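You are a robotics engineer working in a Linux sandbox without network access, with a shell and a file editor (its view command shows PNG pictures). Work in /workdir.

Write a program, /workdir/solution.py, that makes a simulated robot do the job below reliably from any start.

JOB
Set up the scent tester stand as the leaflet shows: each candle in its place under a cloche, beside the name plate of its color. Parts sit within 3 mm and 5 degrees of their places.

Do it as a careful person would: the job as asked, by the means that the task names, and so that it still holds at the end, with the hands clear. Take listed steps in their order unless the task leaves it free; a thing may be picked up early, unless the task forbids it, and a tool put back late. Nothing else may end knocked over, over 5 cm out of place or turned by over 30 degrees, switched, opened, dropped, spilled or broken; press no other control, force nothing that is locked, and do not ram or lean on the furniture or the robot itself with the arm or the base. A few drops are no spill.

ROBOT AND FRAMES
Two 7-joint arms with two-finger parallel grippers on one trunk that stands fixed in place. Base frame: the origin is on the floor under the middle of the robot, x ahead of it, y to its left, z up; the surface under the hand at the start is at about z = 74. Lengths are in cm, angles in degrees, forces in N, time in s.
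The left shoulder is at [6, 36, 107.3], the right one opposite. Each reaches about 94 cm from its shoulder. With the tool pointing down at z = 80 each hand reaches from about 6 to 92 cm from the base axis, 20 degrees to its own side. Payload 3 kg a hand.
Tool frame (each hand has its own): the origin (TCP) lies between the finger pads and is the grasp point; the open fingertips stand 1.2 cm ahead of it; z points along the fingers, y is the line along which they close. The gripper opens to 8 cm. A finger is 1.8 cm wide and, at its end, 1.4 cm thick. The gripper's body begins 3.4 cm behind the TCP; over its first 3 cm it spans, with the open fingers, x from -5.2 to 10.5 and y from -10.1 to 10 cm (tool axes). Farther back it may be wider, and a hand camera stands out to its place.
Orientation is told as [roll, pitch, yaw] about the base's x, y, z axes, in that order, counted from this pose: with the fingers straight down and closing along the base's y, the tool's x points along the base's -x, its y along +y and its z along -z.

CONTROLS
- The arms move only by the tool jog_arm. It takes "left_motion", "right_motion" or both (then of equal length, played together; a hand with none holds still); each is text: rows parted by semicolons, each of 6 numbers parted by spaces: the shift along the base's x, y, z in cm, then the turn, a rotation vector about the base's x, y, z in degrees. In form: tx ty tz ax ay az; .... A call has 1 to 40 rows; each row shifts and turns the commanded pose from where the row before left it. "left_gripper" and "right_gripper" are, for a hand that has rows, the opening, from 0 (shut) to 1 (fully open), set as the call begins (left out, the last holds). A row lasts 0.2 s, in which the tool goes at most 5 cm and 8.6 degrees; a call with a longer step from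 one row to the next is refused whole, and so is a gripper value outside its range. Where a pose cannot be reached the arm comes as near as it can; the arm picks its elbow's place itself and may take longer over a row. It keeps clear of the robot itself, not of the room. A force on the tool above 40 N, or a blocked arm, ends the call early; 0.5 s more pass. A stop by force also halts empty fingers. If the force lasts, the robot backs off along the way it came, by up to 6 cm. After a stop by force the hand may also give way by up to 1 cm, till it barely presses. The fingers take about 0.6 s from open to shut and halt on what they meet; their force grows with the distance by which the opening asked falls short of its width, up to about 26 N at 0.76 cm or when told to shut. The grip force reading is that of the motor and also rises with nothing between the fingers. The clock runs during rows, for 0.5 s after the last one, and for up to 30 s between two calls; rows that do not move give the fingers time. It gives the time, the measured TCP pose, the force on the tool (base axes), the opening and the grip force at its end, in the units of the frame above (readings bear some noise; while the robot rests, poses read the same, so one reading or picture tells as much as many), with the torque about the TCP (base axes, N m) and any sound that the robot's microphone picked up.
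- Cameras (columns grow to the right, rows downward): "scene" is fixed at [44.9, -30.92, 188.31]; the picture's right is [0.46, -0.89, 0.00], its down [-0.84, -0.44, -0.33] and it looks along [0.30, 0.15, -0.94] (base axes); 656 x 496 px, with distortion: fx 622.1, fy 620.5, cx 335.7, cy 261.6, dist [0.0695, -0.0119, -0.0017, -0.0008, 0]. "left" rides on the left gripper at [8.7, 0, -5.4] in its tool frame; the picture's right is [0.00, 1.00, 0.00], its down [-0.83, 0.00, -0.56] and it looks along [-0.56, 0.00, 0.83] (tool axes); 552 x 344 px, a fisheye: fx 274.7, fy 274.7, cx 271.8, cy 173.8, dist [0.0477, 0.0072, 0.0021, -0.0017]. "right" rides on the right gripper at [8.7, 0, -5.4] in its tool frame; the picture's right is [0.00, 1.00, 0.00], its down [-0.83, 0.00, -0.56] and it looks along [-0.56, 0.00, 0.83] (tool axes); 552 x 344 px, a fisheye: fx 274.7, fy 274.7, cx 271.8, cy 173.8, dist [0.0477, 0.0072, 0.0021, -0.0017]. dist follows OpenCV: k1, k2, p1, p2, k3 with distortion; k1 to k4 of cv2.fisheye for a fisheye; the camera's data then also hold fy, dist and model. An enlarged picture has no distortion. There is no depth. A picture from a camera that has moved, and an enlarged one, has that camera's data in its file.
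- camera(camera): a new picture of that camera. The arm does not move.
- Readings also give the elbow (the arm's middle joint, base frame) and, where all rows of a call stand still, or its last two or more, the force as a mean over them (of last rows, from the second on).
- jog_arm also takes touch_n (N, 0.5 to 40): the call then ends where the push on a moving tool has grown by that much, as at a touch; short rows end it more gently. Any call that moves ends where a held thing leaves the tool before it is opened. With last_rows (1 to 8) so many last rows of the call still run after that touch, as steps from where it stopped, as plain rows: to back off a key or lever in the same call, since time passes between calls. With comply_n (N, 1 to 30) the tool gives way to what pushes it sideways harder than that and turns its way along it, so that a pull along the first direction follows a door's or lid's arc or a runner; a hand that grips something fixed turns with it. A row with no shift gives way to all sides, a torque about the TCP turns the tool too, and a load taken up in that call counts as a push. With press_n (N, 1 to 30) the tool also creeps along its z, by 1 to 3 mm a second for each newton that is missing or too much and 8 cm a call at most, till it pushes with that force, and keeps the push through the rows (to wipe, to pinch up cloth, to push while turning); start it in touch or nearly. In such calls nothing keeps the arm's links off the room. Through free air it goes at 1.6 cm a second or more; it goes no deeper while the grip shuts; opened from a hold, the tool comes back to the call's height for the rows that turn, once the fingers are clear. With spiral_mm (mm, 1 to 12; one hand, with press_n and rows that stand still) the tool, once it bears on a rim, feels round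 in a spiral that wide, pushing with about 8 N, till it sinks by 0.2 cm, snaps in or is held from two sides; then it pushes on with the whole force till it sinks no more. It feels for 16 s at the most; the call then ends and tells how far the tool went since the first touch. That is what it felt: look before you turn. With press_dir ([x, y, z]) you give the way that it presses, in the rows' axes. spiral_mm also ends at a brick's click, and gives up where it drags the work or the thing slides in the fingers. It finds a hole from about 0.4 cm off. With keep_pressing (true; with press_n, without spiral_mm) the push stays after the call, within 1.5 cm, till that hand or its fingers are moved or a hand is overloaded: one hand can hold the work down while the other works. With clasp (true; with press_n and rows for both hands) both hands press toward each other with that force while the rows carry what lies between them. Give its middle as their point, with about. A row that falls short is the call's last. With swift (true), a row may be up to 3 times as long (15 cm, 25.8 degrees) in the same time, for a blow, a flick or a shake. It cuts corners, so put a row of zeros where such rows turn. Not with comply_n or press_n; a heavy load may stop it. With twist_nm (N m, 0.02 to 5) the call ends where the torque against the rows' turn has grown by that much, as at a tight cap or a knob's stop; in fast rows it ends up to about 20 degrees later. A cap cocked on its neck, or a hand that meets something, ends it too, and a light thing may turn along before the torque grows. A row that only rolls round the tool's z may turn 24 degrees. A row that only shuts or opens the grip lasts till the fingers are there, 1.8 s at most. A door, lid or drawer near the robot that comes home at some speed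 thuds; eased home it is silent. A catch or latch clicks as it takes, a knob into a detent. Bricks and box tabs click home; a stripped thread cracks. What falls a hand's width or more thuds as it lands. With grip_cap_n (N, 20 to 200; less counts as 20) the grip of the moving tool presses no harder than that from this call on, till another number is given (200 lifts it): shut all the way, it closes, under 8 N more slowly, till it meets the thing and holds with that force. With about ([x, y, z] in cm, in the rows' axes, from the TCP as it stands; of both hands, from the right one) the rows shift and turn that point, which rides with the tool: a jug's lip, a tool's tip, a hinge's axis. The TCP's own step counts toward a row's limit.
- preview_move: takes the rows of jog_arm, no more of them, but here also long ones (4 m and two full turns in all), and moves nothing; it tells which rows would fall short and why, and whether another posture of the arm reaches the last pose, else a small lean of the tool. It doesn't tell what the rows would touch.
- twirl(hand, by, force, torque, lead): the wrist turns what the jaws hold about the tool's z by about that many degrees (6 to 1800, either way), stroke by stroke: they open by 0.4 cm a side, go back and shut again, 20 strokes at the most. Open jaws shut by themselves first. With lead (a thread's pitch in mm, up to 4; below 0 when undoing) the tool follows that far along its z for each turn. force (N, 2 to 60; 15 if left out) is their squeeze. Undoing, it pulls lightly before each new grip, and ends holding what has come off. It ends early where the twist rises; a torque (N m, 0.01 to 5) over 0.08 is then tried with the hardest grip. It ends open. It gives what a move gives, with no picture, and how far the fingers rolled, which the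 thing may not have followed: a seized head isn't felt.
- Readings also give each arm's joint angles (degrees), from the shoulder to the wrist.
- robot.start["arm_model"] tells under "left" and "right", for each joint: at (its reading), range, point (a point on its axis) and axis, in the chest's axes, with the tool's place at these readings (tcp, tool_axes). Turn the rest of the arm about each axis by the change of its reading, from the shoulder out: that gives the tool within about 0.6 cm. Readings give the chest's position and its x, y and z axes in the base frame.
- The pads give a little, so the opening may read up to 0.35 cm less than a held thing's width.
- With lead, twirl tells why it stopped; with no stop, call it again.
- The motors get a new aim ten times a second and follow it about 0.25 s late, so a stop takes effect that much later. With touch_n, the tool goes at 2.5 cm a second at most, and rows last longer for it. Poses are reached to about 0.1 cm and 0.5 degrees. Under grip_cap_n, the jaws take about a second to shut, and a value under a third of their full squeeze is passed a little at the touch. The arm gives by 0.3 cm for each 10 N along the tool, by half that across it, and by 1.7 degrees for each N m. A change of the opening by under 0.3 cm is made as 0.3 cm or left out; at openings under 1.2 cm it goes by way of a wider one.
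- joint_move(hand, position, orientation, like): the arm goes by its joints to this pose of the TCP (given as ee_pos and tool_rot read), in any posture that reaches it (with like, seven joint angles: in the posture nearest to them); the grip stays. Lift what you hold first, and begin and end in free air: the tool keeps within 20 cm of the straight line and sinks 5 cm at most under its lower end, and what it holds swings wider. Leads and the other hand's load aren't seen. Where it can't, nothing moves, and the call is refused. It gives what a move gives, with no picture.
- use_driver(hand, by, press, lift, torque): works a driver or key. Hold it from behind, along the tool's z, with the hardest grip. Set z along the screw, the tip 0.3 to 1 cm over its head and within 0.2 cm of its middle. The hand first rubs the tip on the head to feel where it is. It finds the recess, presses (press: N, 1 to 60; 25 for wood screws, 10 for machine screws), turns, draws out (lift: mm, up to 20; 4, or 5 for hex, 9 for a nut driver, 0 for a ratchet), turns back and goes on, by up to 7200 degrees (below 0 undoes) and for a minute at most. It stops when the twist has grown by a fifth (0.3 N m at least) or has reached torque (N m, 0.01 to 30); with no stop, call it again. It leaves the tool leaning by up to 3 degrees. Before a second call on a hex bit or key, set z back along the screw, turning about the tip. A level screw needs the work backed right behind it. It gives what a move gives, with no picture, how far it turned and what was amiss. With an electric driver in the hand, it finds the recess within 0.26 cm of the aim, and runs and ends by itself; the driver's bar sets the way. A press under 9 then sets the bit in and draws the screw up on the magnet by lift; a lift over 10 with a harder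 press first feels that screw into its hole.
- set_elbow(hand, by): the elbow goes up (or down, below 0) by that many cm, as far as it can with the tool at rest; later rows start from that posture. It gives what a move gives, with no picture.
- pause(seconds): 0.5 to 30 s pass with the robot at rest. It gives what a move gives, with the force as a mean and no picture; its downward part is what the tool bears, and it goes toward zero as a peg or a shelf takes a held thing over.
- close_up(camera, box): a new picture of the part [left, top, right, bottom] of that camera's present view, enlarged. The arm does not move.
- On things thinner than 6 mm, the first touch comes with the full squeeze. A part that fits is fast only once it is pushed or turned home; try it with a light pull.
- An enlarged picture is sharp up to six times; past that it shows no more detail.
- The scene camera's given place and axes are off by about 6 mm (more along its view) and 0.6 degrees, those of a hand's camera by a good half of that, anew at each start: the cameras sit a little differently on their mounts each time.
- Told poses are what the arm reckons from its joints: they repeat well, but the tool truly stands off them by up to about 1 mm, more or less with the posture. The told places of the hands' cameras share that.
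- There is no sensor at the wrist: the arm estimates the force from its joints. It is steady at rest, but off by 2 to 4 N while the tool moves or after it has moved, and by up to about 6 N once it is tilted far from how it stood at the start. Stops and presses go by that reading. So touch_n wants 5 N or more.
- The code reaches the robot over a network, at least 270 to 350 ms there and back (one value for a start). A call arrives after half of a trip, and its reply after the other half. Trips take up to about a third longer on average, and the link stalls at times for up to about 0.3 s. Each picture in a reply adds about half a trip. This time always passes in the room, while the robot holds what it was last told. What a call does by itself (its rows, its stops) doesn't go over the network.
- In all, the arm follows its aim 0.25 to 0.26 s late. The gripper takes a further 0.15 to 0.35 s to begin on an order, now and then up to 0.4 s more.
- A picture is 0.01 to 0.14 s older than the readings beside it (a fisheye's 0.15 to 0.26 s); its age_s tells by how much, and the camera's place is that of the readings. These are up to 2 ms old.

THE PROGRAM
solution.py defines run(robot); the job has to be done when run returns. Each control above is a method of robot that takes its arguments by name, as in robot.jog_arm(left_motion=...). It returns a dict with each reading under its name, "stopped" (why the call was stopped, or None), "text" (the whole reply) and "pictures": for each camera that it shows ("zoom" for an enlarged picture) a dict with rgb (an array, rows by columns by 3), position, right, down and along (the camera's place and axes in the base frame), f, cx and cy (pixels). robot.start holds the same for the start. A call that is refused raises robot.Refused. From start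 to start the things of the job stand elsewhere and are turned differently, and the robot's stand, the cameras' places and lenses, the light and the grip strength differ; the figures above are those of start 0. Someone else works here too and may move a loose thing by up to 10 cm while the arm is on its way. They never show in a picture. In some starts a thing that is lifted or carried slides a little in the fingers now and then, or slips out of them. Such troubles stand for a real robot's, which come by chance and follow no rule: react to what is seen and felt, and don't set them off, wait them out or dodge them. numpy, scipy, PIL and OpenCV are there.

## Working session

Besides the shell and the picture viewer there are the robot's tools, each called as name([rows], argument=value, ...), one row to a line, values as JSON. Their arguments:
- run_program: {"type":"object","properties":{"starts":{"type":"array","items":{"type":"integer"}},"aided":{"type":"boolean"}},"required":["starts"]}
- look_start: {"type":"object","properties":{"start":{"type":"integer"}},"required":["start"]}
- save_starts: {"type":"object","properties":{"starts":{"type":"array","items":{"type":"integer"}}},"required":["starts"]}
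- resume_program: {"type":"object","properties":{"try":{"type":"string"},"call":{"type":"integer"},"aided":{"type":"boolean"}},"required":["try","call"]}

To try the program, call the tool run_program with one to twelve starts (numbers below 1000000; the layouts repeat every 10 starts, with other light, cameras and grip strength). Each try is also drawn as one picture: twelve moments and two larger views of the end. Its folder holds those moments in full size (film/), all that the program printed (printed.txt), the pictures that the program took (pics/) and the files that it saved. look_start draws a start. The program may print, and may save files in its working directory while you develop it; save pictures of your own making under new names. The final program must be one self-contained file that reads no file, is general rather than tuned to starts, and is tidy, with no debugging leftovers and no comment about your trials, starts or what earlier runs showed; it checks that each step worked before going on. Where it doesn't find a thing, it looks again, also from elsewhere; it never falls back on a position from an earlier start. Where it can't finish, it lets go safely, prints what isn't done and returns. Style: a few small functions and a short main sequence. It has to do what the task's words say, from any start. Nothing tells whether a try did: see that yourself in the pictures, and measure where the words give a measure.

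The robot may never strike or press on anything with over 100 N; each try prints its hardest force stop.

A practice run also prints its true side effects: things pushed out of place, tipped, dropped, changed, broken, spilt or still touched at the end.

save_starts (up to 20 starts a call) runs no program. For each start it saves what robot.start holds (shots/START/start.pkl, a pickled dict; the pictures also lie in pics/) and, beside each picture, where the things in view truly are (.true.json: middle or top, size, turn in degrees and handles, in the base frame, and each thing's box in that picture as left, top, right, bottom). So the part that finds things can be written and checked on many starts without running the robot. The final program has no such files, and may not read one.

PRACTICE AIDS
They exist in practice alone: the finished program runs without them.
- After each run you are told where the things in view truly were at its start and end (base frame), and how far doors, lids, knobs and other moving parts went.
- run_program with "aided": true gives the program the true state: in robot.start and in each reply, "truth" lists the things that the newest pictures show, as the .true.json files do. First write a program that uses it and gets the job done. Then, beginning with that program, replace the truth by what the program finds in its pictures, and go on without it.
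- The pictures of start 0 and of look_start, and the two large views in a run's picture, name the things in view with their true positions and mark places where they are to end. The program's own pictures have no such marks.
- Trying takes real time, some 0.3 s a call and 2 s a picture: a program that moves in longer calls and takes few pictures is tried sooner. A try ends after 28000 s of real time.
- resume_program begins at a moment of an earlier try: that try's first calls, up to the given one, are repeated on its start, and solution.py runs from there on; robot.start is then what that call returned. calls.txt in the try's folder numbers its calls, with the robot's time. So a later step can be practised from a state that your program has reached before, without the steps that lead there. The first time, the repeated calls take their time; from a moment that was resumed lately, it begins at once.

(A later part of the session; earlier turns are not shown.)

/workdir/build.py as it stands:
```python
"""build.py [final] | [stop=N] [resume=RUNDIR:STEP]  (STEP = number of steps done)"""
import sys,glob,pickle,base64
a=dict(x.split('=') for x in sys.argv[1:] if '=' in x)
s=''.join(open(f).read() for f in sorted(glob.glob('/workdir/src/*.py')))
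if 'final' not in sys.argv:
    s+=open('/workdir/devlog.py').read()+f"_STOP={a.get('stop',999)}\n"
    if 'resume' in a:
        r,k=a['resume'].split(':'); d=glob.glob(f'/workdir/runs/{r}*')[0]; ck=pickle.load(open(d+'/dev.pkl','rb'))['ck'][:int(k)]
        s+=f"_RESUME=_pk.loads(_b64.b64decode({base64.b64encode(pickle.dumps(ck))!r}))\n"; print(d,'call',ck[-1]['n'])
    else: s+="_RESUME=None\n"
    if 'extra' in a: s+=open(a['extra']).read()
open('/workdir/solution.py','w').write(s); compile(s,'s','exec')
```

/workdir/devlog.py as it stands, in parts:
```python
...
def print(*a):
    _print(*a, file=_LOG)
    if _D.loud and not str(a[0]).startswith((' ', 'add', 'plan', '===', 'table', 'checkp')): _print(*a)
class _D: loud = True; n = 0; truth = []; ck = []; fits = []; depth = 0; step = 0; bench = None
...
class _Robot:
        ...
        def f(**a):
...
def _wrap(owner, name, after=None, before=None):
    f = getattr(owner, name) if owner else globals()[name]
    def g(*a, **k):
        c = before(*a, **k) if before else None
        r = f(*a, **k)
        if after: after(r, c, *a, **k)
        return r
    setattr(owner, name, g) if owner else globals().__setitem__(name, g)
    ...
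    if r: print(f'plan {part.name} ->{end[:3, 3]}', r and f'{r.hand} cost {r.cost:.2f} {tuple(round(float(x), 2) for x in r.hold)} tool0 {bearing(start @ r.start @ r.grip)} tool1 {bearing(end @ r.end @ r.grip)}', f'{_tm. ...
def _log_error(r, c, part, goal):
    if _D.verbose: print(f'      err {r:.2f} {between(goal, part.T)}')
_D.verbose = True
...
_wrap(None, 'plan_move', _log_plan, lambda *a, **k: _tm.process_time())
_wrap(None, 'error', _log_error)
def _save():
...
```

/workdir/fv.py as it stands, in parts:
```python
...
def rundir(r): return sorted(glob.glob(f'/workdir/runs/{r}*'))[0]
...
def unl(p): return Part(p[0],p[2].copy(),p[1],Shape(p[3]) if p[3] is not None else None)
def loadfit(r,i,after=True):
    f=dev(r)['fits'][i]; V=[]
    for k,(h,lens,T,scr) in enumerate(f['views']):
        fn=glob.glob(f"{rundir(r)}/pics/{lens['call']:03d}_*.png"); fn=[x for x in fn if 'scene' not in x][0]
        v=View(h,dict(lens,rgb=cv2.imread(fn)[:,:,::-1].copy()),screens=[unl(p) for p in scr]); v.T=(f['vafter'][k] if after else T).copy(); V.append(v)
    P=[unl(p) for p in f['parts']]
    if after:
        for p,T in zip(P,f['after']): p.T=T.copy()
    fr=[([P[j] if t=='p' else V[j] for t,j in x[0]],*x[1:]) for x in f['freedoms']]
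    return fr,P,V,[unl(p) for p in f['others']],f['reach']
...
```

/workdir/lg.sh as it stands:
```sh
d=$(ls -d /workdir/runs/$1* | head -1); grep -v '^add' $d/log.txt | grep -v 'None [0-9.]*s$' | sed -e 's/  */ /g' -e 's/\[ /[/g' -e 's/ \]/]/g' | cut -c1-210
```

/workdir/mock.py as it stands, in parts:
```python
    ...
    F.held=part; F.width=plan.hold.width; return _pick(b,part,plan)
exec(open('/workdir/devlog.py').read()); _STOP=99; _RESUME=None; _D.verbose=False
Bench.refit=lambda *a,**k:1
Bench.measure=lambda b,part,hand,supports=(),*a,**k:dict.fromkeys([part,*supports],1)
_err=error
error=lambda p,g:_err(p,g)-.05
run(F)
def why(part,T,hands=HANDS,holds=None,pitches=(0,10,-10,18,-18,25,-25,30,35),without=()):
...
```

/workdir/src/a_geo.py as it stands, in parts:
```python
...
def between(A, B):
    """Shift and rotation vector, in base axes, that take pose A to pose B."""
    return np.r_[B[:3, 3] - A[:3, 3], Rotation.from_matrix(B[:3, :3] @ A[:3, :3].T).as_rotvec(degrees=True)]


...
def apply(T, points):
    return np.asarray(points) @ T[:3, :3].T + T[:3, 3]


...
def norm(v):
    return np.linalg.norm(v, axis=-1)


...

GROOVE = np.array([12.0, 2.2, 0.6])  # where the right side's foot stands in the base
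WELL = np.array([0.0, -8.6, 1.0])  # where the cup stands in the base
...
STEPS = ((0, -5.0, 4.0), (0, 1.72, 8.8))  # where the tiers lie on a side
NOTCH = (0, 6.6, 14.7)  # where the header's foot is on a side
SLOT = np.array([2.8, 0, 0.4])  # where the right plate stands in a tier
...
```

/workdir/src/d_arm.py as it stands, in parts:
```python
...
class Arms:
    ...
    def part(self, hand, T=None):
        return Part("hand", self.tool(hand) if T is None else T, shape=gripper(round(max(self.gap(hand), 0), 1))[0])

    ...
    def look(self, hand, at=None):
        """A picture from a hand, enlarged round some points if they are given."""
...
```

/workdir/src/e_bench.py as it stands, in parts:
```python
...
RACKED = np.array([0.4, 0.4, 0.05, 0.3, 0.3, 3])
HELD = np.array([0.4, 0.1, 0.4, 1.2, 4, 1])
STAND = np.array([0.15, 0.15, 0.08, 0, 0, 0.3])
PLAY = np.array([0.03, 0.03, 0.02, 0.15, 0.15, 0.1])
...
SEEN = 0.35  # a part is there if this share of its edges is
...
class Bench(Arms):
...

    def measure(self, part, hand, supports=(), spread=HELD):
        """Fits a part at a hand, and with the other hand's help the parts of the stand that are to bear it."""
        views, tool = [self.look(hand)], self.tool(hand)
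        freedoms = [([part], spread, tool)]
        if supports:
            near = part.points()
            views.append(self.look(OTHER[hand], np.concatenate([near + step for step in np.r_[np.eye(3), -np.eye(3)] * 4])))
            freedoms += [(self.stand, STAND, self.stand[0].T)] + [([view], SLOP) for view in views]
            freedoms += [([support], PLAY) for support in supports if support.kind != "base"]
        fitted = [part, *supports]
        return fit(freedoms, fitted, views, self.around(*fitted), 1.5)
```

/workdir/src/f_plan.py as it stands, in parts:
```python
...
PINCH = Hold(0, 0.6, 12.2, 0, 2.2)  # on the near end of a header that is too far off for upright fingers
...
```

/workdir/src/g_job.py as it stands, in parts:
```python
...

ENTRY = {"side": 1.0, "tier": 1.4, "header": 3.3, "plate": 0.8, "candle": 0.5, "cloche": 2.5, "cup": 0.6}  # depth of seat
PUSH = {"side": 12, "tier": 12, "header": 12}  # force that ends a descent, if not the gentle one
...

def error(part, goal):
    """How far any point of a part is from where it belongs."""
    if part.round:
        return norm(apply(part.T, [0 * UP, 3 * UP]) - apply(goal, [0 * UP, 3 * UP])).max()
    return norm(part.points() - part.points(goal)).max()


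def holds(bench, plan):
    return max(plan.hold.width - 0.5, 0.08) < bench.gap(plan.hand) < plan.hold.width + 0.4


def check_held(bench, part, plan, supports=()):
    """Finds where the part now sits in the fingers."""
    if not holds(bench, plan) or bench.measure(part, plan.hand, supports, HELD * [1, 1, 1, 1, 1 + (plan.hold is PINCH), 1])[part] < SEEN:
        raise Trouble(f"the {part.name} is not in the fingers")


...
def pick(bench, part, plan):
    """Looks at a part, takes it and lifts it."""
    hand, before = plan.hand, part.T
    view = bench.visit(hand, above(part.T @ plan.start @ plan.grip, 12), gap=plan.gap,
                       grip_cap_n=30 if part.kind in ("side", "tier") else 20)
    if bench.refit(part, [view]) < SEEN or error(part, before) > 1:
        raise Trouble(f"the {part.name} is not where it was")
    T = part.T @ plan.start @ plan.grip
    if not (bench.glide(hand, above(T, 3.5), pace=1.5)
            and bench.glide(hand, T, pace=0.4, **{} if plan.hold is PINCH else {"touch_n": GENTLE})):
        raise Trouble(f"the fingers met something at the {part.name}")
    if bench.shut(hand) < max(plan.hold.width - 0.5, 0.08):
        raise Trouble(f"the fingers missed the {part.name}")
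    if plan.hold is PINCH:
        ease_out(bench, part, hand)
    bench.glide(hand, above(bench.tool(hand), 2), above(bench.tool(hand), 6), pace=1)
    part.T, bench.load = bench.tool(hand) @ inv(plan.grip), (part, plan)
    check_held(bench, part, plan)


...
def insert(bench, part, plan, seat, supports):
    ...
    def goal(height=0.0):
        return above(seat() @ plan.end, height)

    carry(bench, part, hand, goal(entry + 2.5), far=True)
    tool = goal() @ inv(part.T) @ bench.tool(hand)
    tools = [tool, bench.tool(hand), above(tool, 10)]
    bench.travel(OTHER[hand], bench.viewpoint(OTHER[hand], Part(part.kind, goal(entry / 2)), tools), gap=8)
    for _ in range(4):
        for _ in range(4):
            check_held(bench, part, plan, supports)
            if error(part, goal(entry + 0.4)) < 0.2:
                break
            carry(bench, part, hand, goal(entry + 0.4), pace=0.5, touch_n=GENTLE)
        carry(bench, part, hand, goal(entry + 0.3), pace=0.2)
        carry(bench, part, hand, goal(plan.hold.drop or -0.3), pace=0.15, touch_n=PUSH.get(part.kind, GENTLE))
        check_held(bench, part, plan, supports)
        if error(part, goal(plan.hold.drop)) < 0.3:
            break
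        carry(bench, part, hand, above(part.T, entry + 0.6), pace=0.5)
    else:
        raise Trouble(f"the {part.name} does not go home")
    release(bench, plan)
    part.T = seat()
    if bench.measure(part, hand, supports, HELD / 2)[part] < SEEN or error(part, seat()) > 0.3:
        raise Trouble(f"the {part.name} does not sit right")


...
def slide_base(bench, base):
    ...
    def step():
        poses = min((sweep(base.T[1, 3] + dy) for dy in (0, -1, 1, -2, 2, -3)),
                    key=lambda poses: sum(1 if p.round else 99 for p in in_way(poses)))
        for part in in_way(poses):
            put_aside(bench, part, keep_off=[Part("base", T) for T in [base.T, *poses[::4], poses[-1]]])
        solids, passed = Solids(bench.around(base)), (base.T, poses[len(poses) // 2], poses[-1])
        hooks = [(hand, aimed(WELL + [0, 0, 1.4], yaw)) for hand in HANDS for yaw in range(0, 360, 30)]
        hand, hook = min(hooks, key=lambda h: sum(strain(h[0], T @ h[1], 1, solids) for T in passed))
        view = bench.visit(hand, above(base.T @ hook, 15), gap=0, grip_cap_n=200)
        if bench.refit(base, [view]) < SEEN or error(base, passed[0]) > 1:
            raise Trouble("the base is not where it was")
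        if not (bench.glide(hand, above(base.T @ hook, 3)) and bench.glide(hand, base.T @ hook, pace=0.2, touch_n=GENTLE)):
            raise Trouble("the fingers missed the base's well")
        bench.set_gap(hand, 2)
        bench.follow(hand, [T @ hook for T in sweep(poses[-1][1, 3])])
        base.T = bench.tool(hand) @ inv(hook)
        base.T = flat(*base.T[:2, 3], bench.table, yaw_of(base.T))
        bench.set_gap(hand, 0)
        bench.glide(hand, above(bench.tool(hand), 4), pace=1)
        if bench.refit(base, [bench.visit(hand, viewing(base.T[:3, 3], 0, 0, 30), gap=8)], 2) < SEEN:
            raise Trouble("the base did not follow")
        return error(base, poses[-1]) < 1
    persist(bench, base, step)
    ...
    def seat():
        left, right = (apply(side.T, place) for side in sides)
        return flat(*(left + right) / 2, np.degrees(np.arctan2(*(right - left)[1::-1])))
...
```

View /workdir/tmp/a.png

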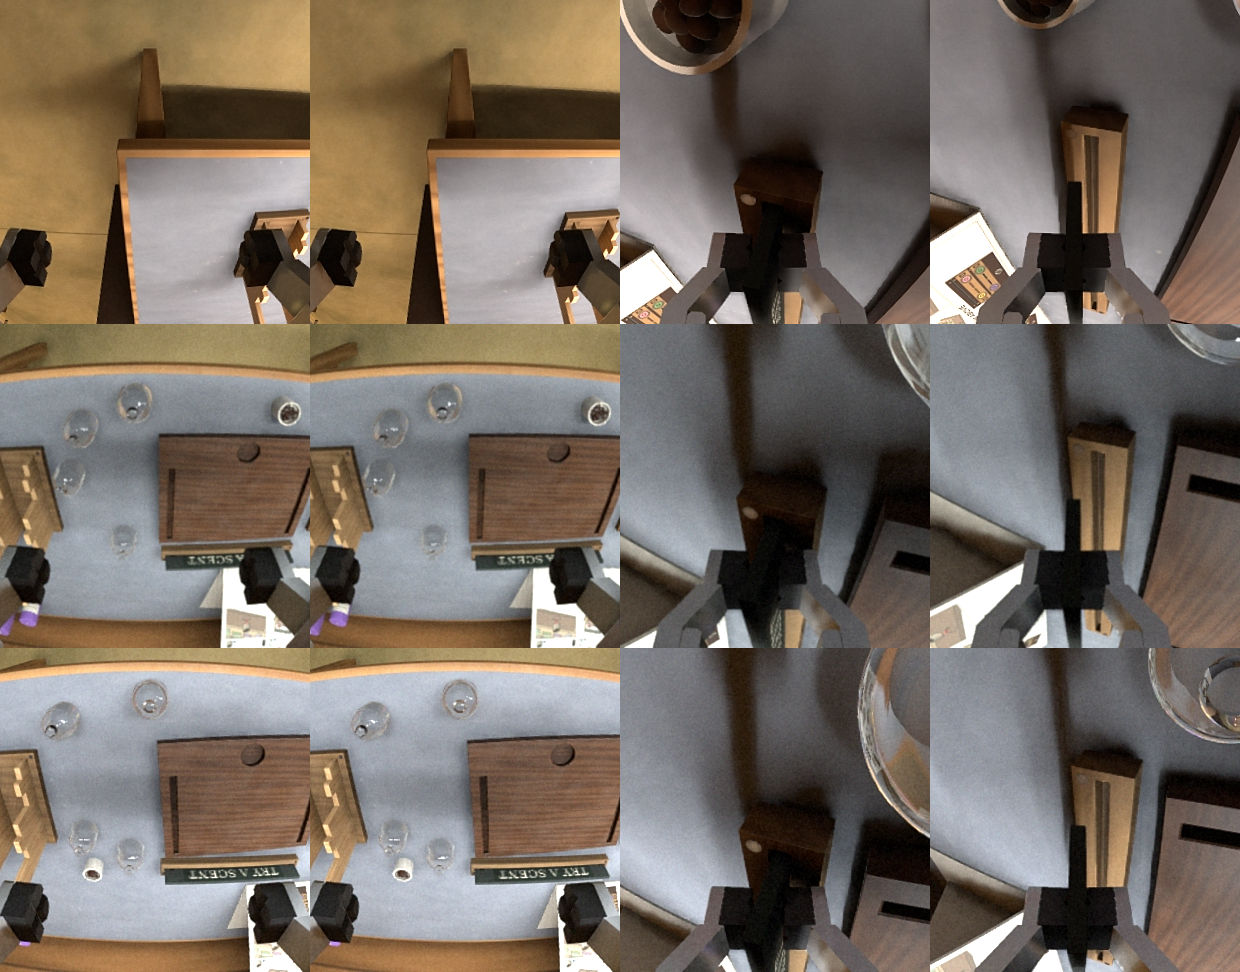

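```bash
cd /workdir && ls runs/029_start100/pics | grep png | tr '\n' ' '; sed -n '44,56p' runs/029_start100/calls.txt | cut -c1-150; tail -2 runs/029_start100/calls.txt | cut -c1-150; du -sh runs; df -h /workdir | tail -1
```

```text
000_left.png 000_right.png 000_scene.png 004_left.png 006_left.png 009_left.png 011_left.png 015_right.png 018_right.png 020_right.png 023_right.png 026_right.png 028_right.png 031_right.png 034_right.png 039_left.png 041_left.png 044_left.png 047_left.png 052_right.png 063_right.png 065_right.png 073_right.png 077_right.png 084_right.png 090_right.png 095_right.png 096_zoom.png 099_right.png 100_zoom.png 103_right.png 104_zoom.png 108_right.png 109_zoom.png 113_right.png 118_right.png 123_right.png 124_zoom.png 126_right.png 127_zoom.png 129_right.png 130_zoom.png 134_right.png 135_zoom.png 137_right.png 138_zoom.png 140_right.png 141_zoom.png 144_right.png 145_zoom.png 149_right.png 150_zoom.png 154_left.png 159_left.png 164_left.png 165_zoom.png 167_left.png 168_zoom.png 172_left.png 173_zoom.png 176_left.png 177_zoom.png 181_left.png 186_left.png 191_left.png 192_zoom.png 194_left.png 195_zoom.png 198_left.png 199_zoom.png 203_left.png 204_zoom.png 207_right.png 213_right.png 216_right.png 217_zoom.png 219_right.png 220_zoom.png 225_right.png 226_zoom.png 228_right.png 229_zoom.png 231_right.png 232_zoom.png 236_right.png 237_zoom.png 241_right.png 242_zoom.png 247_left.png 249_left.png 253_right.png 255_right.png 257_right.png 259_right.png 261_right.png 263_right.png 267_left.png 269_left.png 271_left.png 273_left.png 276_right.png 278_right.png 280_right.png 283_right.png 44 150.3 s jog_arm
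45 154.2 s jog_arm
46 154.4 s camera
47 161.5 s jog_arm
48 161.8 s camera
49 164.8 s jog_arm
50 168.6 s jog_arm
51 170.6 s jog_arm
52 174.7 s jog_arm
53 177.7 s jog_arm
54 178.0 s camera
55 187.0 s jog_arm
56 188.0 s jog_arm
242 639.0 s camera
243 647.9 s jog_arm
755M	runs
/dev/vda        252G  2.2G   79G   3% /
```

```bash
cd /workdir && python - <<'E'
s=open('fv.py').read()
s=s.replace('''        fn=glob.glob(f"{rundir(r)}/pics/{lens['call']:03d}_*.png"); fn=[x for x in fn if 'scene' not in x][0]
''','''        fn=picfile(r,lens['call'])
''').replace("def loadfit",'''def picfile(r,call):
    calls=[int(l.split()[0]) for l in open(rundir(r)+'/calls.txt') if l.split()[0].isdigit() and l.split()[-1] in ('camera','close_up')]
    fs=sorted(glob.glob(rundir(r)+'/pics/*.png'),key=lambda f:int(f.split('/')[-1].split('_')[0]))
    return fs[calls.index(call)-len(calls)]
def loadfit''')
open('fv.py','w').write(s)
E
python fv.py 029 78 82
```

```text
(no output)
```

View /workdir/tmp/a.png

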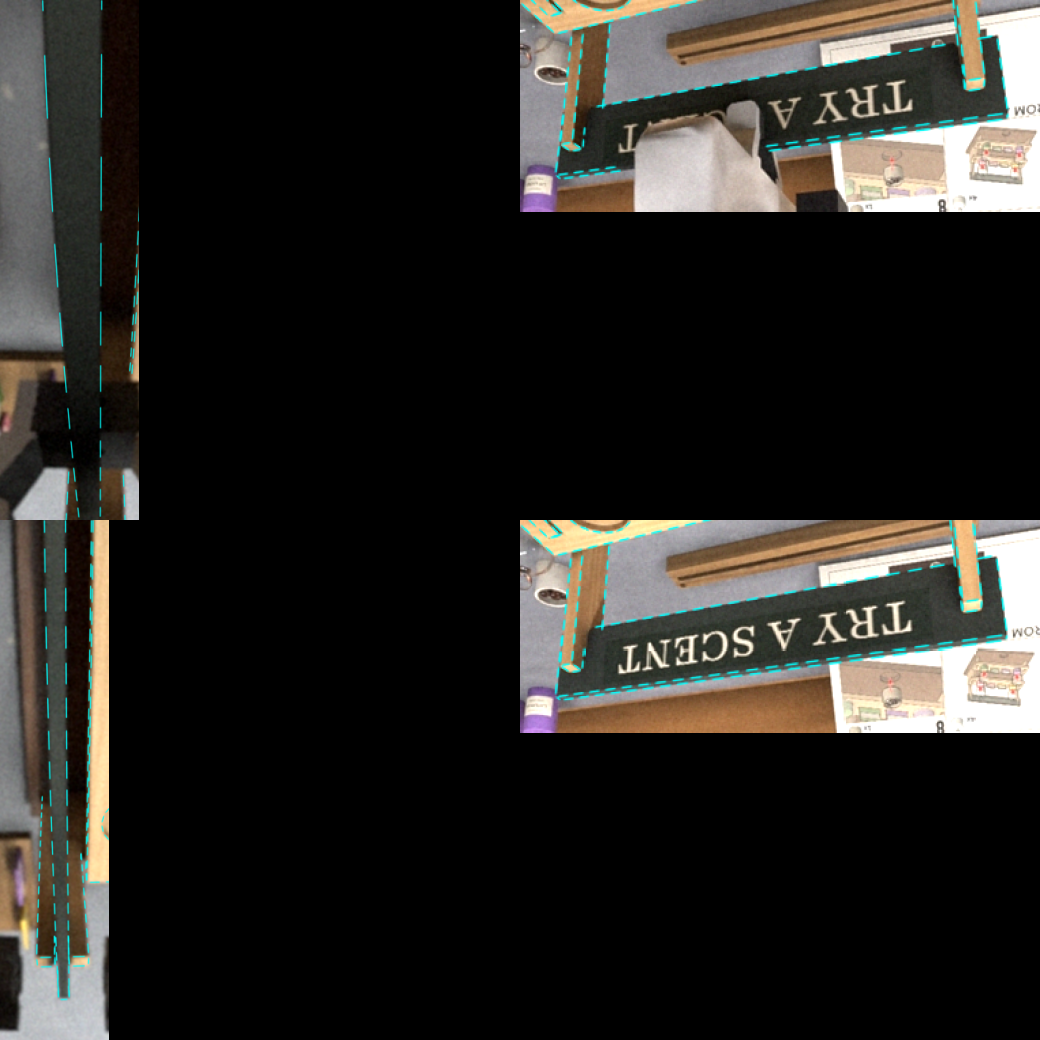

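```bash
cd /workdir && python - <<'E'
def sub(f,a,b):
    s=open(f).read(); assert a in s,(f,a); open(f,'w').write(s.replace(a,b))
sub('src/a_geo.py','[12.0, 2.2, 0.6]','[12.0, 2.2, 0.5]')
sub('src/a_geo.py','(0, 6.6, 14.7)','(0, 6.6, 14.9)')
sub('src/e_bench.py','''HELD = np.array([0.4, 0.1, 0.4, 1.2, 4, 1])
''','''HELD = np.array([0.4, 0.1, 0.4, 1.2, 4, 1])  # in the tool's axes
CLAMPED = np.array([0.4, 0.05, 0.4, 0.2, 4, 0.25])  # the same, for a board that is held by its faces
PLACED = np.array([0.2, 0.2, 0.2, 1, 1, 1])
''')
sub('src/e_bench.py','''    def measure(self, part, hand, supports=(), spread=HELD):
        """Fits a part at a hand, and with the other hand's help the parts of the stand that are to bear it."""
        views, tool = [self.look(hand)], self.tool(hand)
        freedoms = [([part], spread, tool)]
''','''    def measure(self, part, hand, supports, *freedom):
        """Fits a part at a hand, and with the other hand's help the parts of the stand that are to bear it."""
        views, freedoms = [self.look(hand)], [([part], *freedom)]
''')
sub('src/g_job.py','''    if not holds(bench, plan) or bench.measure(part, plan.hand, supports, HELD * [1, 1, 1, 1, 1 + (plan.hold is PINCH), 1])[part] < SEEN:
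''','''    spread = (CLAMPED if plan.hold.width < 1 else HELD) * [1, 1, 1, 1, 2 if plan.hold is PINCH else 1, 1]
    if not holds(bench, plan) or bench.measure(part, plan.hand, supports, spread, bench.tool(plan.hand))[part] < SEEN:
''')
sub('src/g_job.py','supports, HELD / 2)','supports, PLACED)')
sub('src/g_job.py','"side": 1.0, "tier": 1.4, "header": 3.3','"side": 1.1, "tier": 1.4, "header": 3.1')
E
python build.py resume=029:7
```

```text
/workdir/runs/029_start100 call 169
```

resume_program(try="029_start100", call=169, aided=true)

```text
start 100: the program ran to its end; ended at 687 s after 101 calls; force stops 0; side effects: none; picture: runs/030_start100/film.png
truly, at the start (base frame, cm): walnut stand base middle [71.8, -13.9, 74.8], turned -93.0 degrees; stepped side middle [75.4, -49.3, 83.5], turned -90.0 degrees; stepped side middle [75.4, -55.7, 83.5], turned -90.0 degrees; tester tier middle [78.2, 20.3, 74.6], turned -4.0 degrees; tester tier middle [82.9, 33.9, 74.6], turned 175.0 degrees; header board middle [90.9, -14.0, 76.9], turned -90.0 degrees; purple tester candle middle [75.0, 9.0, 75.2], turned -95.0 degrees; glass cloche middle [62.0, -33.4, 77.2], turned -96.0 degrees; purple name plate middle [79.3, 5.5, 76.6], turned -90.0 degrees; green tester candle middle [61.3, 12.2, 75.2], turned -40.0 degrees; glass cloche middle [58.4, -42.0, 77.2], turned -83.0 degrees; green name plate middle [84.5, 5.5, 76.6], turned -90.0 degrees; yellow tester candle middle [66.7, 4.9, 75.2], turned 14.0 degrees; glass cloche middle [80.8, -37.5, 77.2], turned -81.0 degrees; yellow name plate middle [79.3, 12.1, 76.6], turned -90.0 degrees; pink tester candle middle [60.7, 4.5, 75.2], turned 89.0 degrees
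truly, at the end (base frame, cm): walnut stand base middle [66.6, -14.1, 74.8], turned -91.0 degrees; stepped side middle [69.0, -2.2, 83.5], turned -91.0 degrees; stepped side middle [68.7, -26.1, 83.5], turned -91.0 degrees; tester tier middle [63.9, -14.1, 79.1], turned -91.0 degrees; tester tier middle [70.6, -14.1, 83.9], turned 89.0 degrees; header board middle [74.1, -64.2, 76.3], turned -180.0 degrees; purple tester candle middle [75.0, 9.0, 75.2], turned -95.0 degrees; glass cloche middle [62.0, -33.4, 77.2], turned -96.0 degrees; purple name plate middle [79.3, 5.5, 76.6], turned -90.0 degrees; green tester candle middle [61.3, 12.2, 75.2], turned -40.0 degrees; glass cloche middle [58.4, -42.0, 77.2], turned -83.0 degrees; green name plate middle [84.5, 5.5, 76.6], turned -90.0 degrees; yellow tester candle middle [66.7, 4.9, 75.2], turned 14.0 degrees; glass cloche middle [80.8, -37.5, 77.2], turned -81.0 degrees; yellow name plate middle [79.3, 12.1, 76.6], turned -90.0 degrees; pink tester candle middle [60.7, 4.5, 75.2], turned 89.0 degrees
Trying again: the header does not go home.
Not finished: the header is not to be seen.
```

```bash
cd /workdir; sh lg.sh 030 | grep -v 'jog\|^ err' | head -120
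```

```text
=== step 7 install header call 171 t=458 cpu=1
plan header ->[75.25 -14.27 89.39] right cost 1.30 (180.0, 0.6, 0.0, 0.0, 2.4, 0.0, 0.0) tool0 [57.13 -14.02 79.08 0.05 -0.01 89.32] tool1 [75.25 -14.27 92.99 0. 0. 89.34] 0.0s
 #174 f0 refit header at [57.1 -13.45 75.5 -0.34 0.06 -90.77] moved [-0.02 0.57 -0.1] sh 0.74 dT=[0.02 -0.15 -0.1] dyaw=0.2 tilt=0
 #179 f1 measure header at [57.2 -13.61 81.28 -0.37 -2.74 -91.07] moved [0.04 -0.19 -0.27 -2.74 0.02 -0.16] sh 0.77 gap 0.6 dT=[0.01 -0.2 -0.32] dyaw=-0.1 tilt=0
 #183 f2 measure header at [75.14 -14.14 95.27 0.07 3.07 -90.75] moved [-0.05 0.13 0.26 3.01 0.01 0.04] sh 0.79 0.61 0.58 0.63 gap 0.6 dT=[0.04 -0.06 -0.04] dyaw=0.2 tilt=3
 #186 f3 measure header at [75.47 -14.14 92.84 0.04 0.92 -90.52] moved [-0. 0.09 -0.03 0.36 0.03 -0.06] sh 0.76 0.58 0.60 0.69 gap 0.6 dT=[-0.03 -0.08 -0.06] dyaw=-0.5 tilt=0
 #189 f4 measure header at [75.34 -14.33 92.89 -0.07 -0.43 -89.92] moved [-0.01 -0.1 -0.05 -0.26 0.02 0.09] sh 0.76 0.60 0.56 0.66 gap 0.6 dT=[-0.06 -0.11 -0.11] dyaw=0.1 tilt=1
 #192 f5 measure header at [75.44 -14.19 93.04 -0.03 -0.24 -90.54] moved [0. 0.1 0.06 0.2 -0.04 -0.12] sh 0.75 0.60 0.57 0.65 gap 0.6 dT=[-0.06 -0.08 -0.06] dyaw=-0.5 tilt=1
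 #197 f6 measure header at [75.33 -14.23 89.25 0.01 0.83 -90.45] moved [0.01 0. -0.09 0.37 0.05 0.09] sh 0.79 0.56 0.55 0.65 gap 0.6 dT=[-0.07 -0.06 -0.16] dyaw=-0.5 tilt=0
 #200 f7 measure header at [75.32 -14.33 92.77 -0.12 0.38 -90.25] moved [-0.02 -0.08 0.05 -0.15 0.02 0.1] sh 0.77 0.62 0.56 0.67 gap 0.6 dT=[-0.08 -0.15 -0.13] dyaw=-0.3 tilt=0
 #203 f8 measure header at [75.49 -14.19 92.97 0.12 0.15 -90.41] moved [-0. 0.09 0.06 0.27 -0.04 -0.16] sh 0.77 0.63 0.57 0.66 gap 0.6 dT=[-0.02 -0.09 -0.03] dyaw=-0.4 tilt=1
 #207 f9 measure header at [75.35 -14.21 89.29 0.07 0.59 -90.36] moved [0.01 0.02 -0.06 0.35 0.05 0.05] sh 0.75 0.56 0.53 0.63 gap 0.6 dT=[-0.06 -0.03 -0.11] dyaw=-0.4 tilt=0
 #210 f10 measure header at [75.34 -14.31 92.8 -0. 0.38 -90.11] moved [-0. -0.06 0. -0.02 -0.02 0.05] sh 0.78 0.61 0.59 0.68 gap 0.6 dT=[-0.06 -0.13 -0.1] dyaw=-0.1 tilt=0
 #213 f11 measure header at [75.47 -14.26 92.92 0.2 0.07 -90.15] moved [0. 0.05 0.06 0.09 -0.01 -0.04] sh 0.78 0.61 0.55 0.69 gap 0.6 dT=[-0.04 -0.16 -0.08] dyaw=-0.1 tilt=1
 #217 f12 measure header at [75.34 -14.2 89.27 -0.35 0.65 -90.37] moved [-0. -0. -0.08 0.18 0.05 -0.01] sh 0.79 0.56 0.57 0.65 gap 0.6 dT=[-0.04 -0.12 -0.13] dyaw=-0.4 tilt=0
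 #220 f13 measure header at [75.37 -14.27 92.68 -0.43 0.46 -90.12] moved [-0.01 -0.04 -0.01 0.02 -0.02 0.06] sh 0.78 0.63 0.56 0.68 gap 0.6 dT=[-0.01 -0.19 -0.12] dyaw=-0.1 tilt=0
 #223 f14 measure header at [75.38 -14.32 92.95 0.28 0.16 -90.1] moved [0. -0.02 0.04 -0. -0.01 -0.] sh 0.81 0.61 0.56 0.69 gap 0.6 dT=[-0.03 -0.23 -0.15] dyaw=-0.1 tilt=0
 #225 STOP stopped in row 33 (right hand): the force on the tool changed by as much as was asked; the [75.53, -14.19, 93.79] [-0.5, -0.3, 0.1]
 #227 f15 measure header at [75.53 -14.46 90.15 0.52 -3.45 -89.81] moved [0. -0.16 -0.03 -3.22 0.05 -0.02] sh 0.79 0.55 0.53 0.64 gap 0.6 dT=[-0.09 -0.12 -0.15] dyaw=0.2 tilt=4
Trying again: the header does not go home.
plan header ->[74. -64.24 73.88] right cost 1.46 (180.0, 0.6, 0.0, 0.0, 2.4, 0.0, 0.0) tool0 [75.47 -14.22 101.41 -0.22 3.65 90.11] tool1 [74. -64.24 77.48 0. 0. -0.] 0.0s
 #233 f16 measure header at [73.83 -64.32 78.67 0.18 -2.12 179.73] moved [-0.17 -0.07 -0.24 -0.05 2.26 -0.07] sh 0.70 gap 0.6 dT=[-0.18 -0.01 -0.34] dyaw=-0.3 tilt=0
 #243 f17 refit header at [68.43 -63.49 74.48 0.06 0. -88.54] moved [-0.17 0.71 1.46] sh 0.14 dT=[-5.67 0.71 0.48] dyaw=-88.5 tilt=0
 #243 f18 refit header at [69.7 -68.53 74.48 -0.06 -0.11 -83.06] moved [0.3 -0.73 0.94] sh 0.11 dT=[-4.4 -4.32 0.48] dyaw=-83.1 tilt=0
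Not finished: the header is not to be seen.
checkpoints [35, 46, 61, 84, 121, 145, 169] cpu=15
```

```bash
cd /workdir && python - <<'E'
def sub(f,a,b):
    s=open(f).read(); assert a in s,(f,a); open(f,'w').write(s.replace(a,b))
s=open('src/g_job.py').read()
a=s.index('def error'); b=s.index('def holds')
s=s[:a]+'''def near(part, goal, beside, off=0.3):
    """Whether all of a part's foot is no more than so far beside, and so far above or below, where it belongs."""
    foot = part.shape.pieces[part.shape.pieces[:, 0, 2] == 0, 0]
    miss = apply(part.T, foot) - apply(goal, foot)
    return norm(miss[:, :2]).max() < beside and np.abs(miss[:, 2]).max() < off


'''+s[b:]
s=s.replace("or error(part, before) > 1:","or not near(part, before, 1):")
s=s.replace("if error(part, goal(entry + 0.4)) < 0.2:","if near(part, goal(entry + 0.5), 0.2, 0.35):")
s=s.replace("goal(entry + 0.4), pace=0.5","goal(entry + 0.5), pace=0.5")
s=s.replace("goal(plan.hold.drop or -0.3), pace=0.15","goal(plan.hold.drop or -0.3), pace=0.2")
s=s.replace("if error(part, goal(plan.hold.drop)) < 0.3:","if near(part, goal(plan.hold.drop), 0.3, min(entry * 0.6, 0.45)):")
s=s.replace("or error(part, seat()) > 0.3:","or not near(part, seat(), 0.3):")
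s=s.replace("or error(base, passed[0]) > 1:","or not near(base, passed[0], 1):")
s=s.replace("return error(base, poses[-1]) < 1","return near(base, poses[-1], 1)")
s=s.replace('''    spread = (CLAMPED if plan.hold.width < 1 else HELD) * [1, 1, 1, 1, 2 if plan.hold is PINCH else 1, 1]
''','''    pivot = 2 if plan.hold is PINCH else 1 if supports or part.round else 0.1  # one camera can't tell a board's
    spread = (CLAMPED if plan.hold.width < 1 else HELD) * [1, 1, 1, 1, pivot, 1]
''')
open('src/g_job.py','w').write(s)
sub('devlog.py',"def _log_error(r, c, part, goal):\n    if _D.verbose: print(f'      err {r:.2f} {between(goal, part.T)}')","def _log_error(r, c, part, goal, *a):\n    if _D.verbose: print(f'      err {r} {between(goal, part.T)}')")
sub('devlog.py',"_wrap(None, 'error'","_wrap(None, 'near'")
sub('mock.py',"_err=error\nerror=lambda p,g:_err(p,g)-.05\n","near=lambda p,g,*a:True if len(a)>1 and a[0]>.25 else _near(p,g,*a)\n")
sub('mock.py',"exec(open('/workdir/devlog.py')","_near=near\nexec(open('/workdir/devlog.py')")
E
python build.py resume=029:7
```

```text
/workdir/runs/029_start100 call 169
```

resume_program(try="029_start100", call=169, aided=true)

```text
start 100: the program ran to its end; ended at 1486 s after 409 calls; force stops 0; side effects: none; picture: runs/031_start100/film.png
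truly, at the start (base frame, cm): walnut stand base middle [71.8, -13.9, 74.8], turned -93.0 degrees; stepped side middle [75.4, -49.3, 83.5], turned -90.0 degrees; stepped side middle [75.4, -55.7, 83.5], turned -90.0 degrees; tester tier middle [78.2, 20.3, 74.6], turned -4.0 degrees; tester tier middle [82.9, 33.9, 74.6], turned 175.0 degrees; header board middle [90.9, -14.0, 76.9], turned -90.0 degrees; purple tester candle middle [75.0, 9.0, 75.2], turned -95.0 degrees; glass cloche middle [62.0, -33.4, 77.2], turned -96.0 degrees; purple name plate middle [79.3, 5.5, 76.6], turned -90.0 degrees; green tester candle middle [61.3, 12.2, 75.2], turned -40.0 degrees; glass cloche middle [58.4, -42.0, 77.2], turned -83.0 degrees; green name plate middle [84.5, 5.5, 76.6], turned -90.0 degrees; yellow tester candle middle [66.7, 4.9, 75.2], turned 14.0 degrees; glass cloche middle [80.8, -37.5, 77.2], turned -81.0 degrees; yellow name plate middle [79.3, 12.1, 76.6], turned -90.0 degrees; pink tester candle middle [60.7, 4.5, 75.2], turned 89.0 degrees
truly, at the end (base frame, cm): walnut stand base middle [66.6, -14.1, 74.8], turned -91.0 degrees; stepped side middle [68.9, -2.1, 83.5], turned -91.0 degrees; stepped side middle [68.7, -26.1, 83.5], turned -91.0 degrees; tester tier middle [63.8, -14.1, 79.1], turned -91.0 degrees; tester tier middle [70.5, -14.2, 83.9], turned 90.0 degrees; header board middle [75.4, -14.2, 91.7], turned -91.0 degrees; glass cloche middle [64.0, -5.6, 82.9], turned -96.0 degrees; purple name plate middle [63.8, -11.3, 80.9], turned -91.0 degrees; glass cloche middle [70.6, -5.9, 87.7], turned -83.0 degrees; green name plate middle [63.8, -16.9, 80.9], turned -90.0 degrees; glass cloche middle [70.5, -22.5, 87.7], turned -65.0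 degrees; yellow name plate middle [70.5, -11.4, 85.7], turned -91.0 degrees; glass cloche middle [63.8, -22.3, 82.9], turned 52.0 degrees; pink name plate middle [70.5, -17.0, 85.7], turned -90.0 degrees; coffee bean pot middle [58.0, -14.0, 76.1], turned 171.0 degrees
Trying again: the green plate is not in the fingers.
Trying again: the cup does not sit right.
Not finished: the cup is not to be seen.
```

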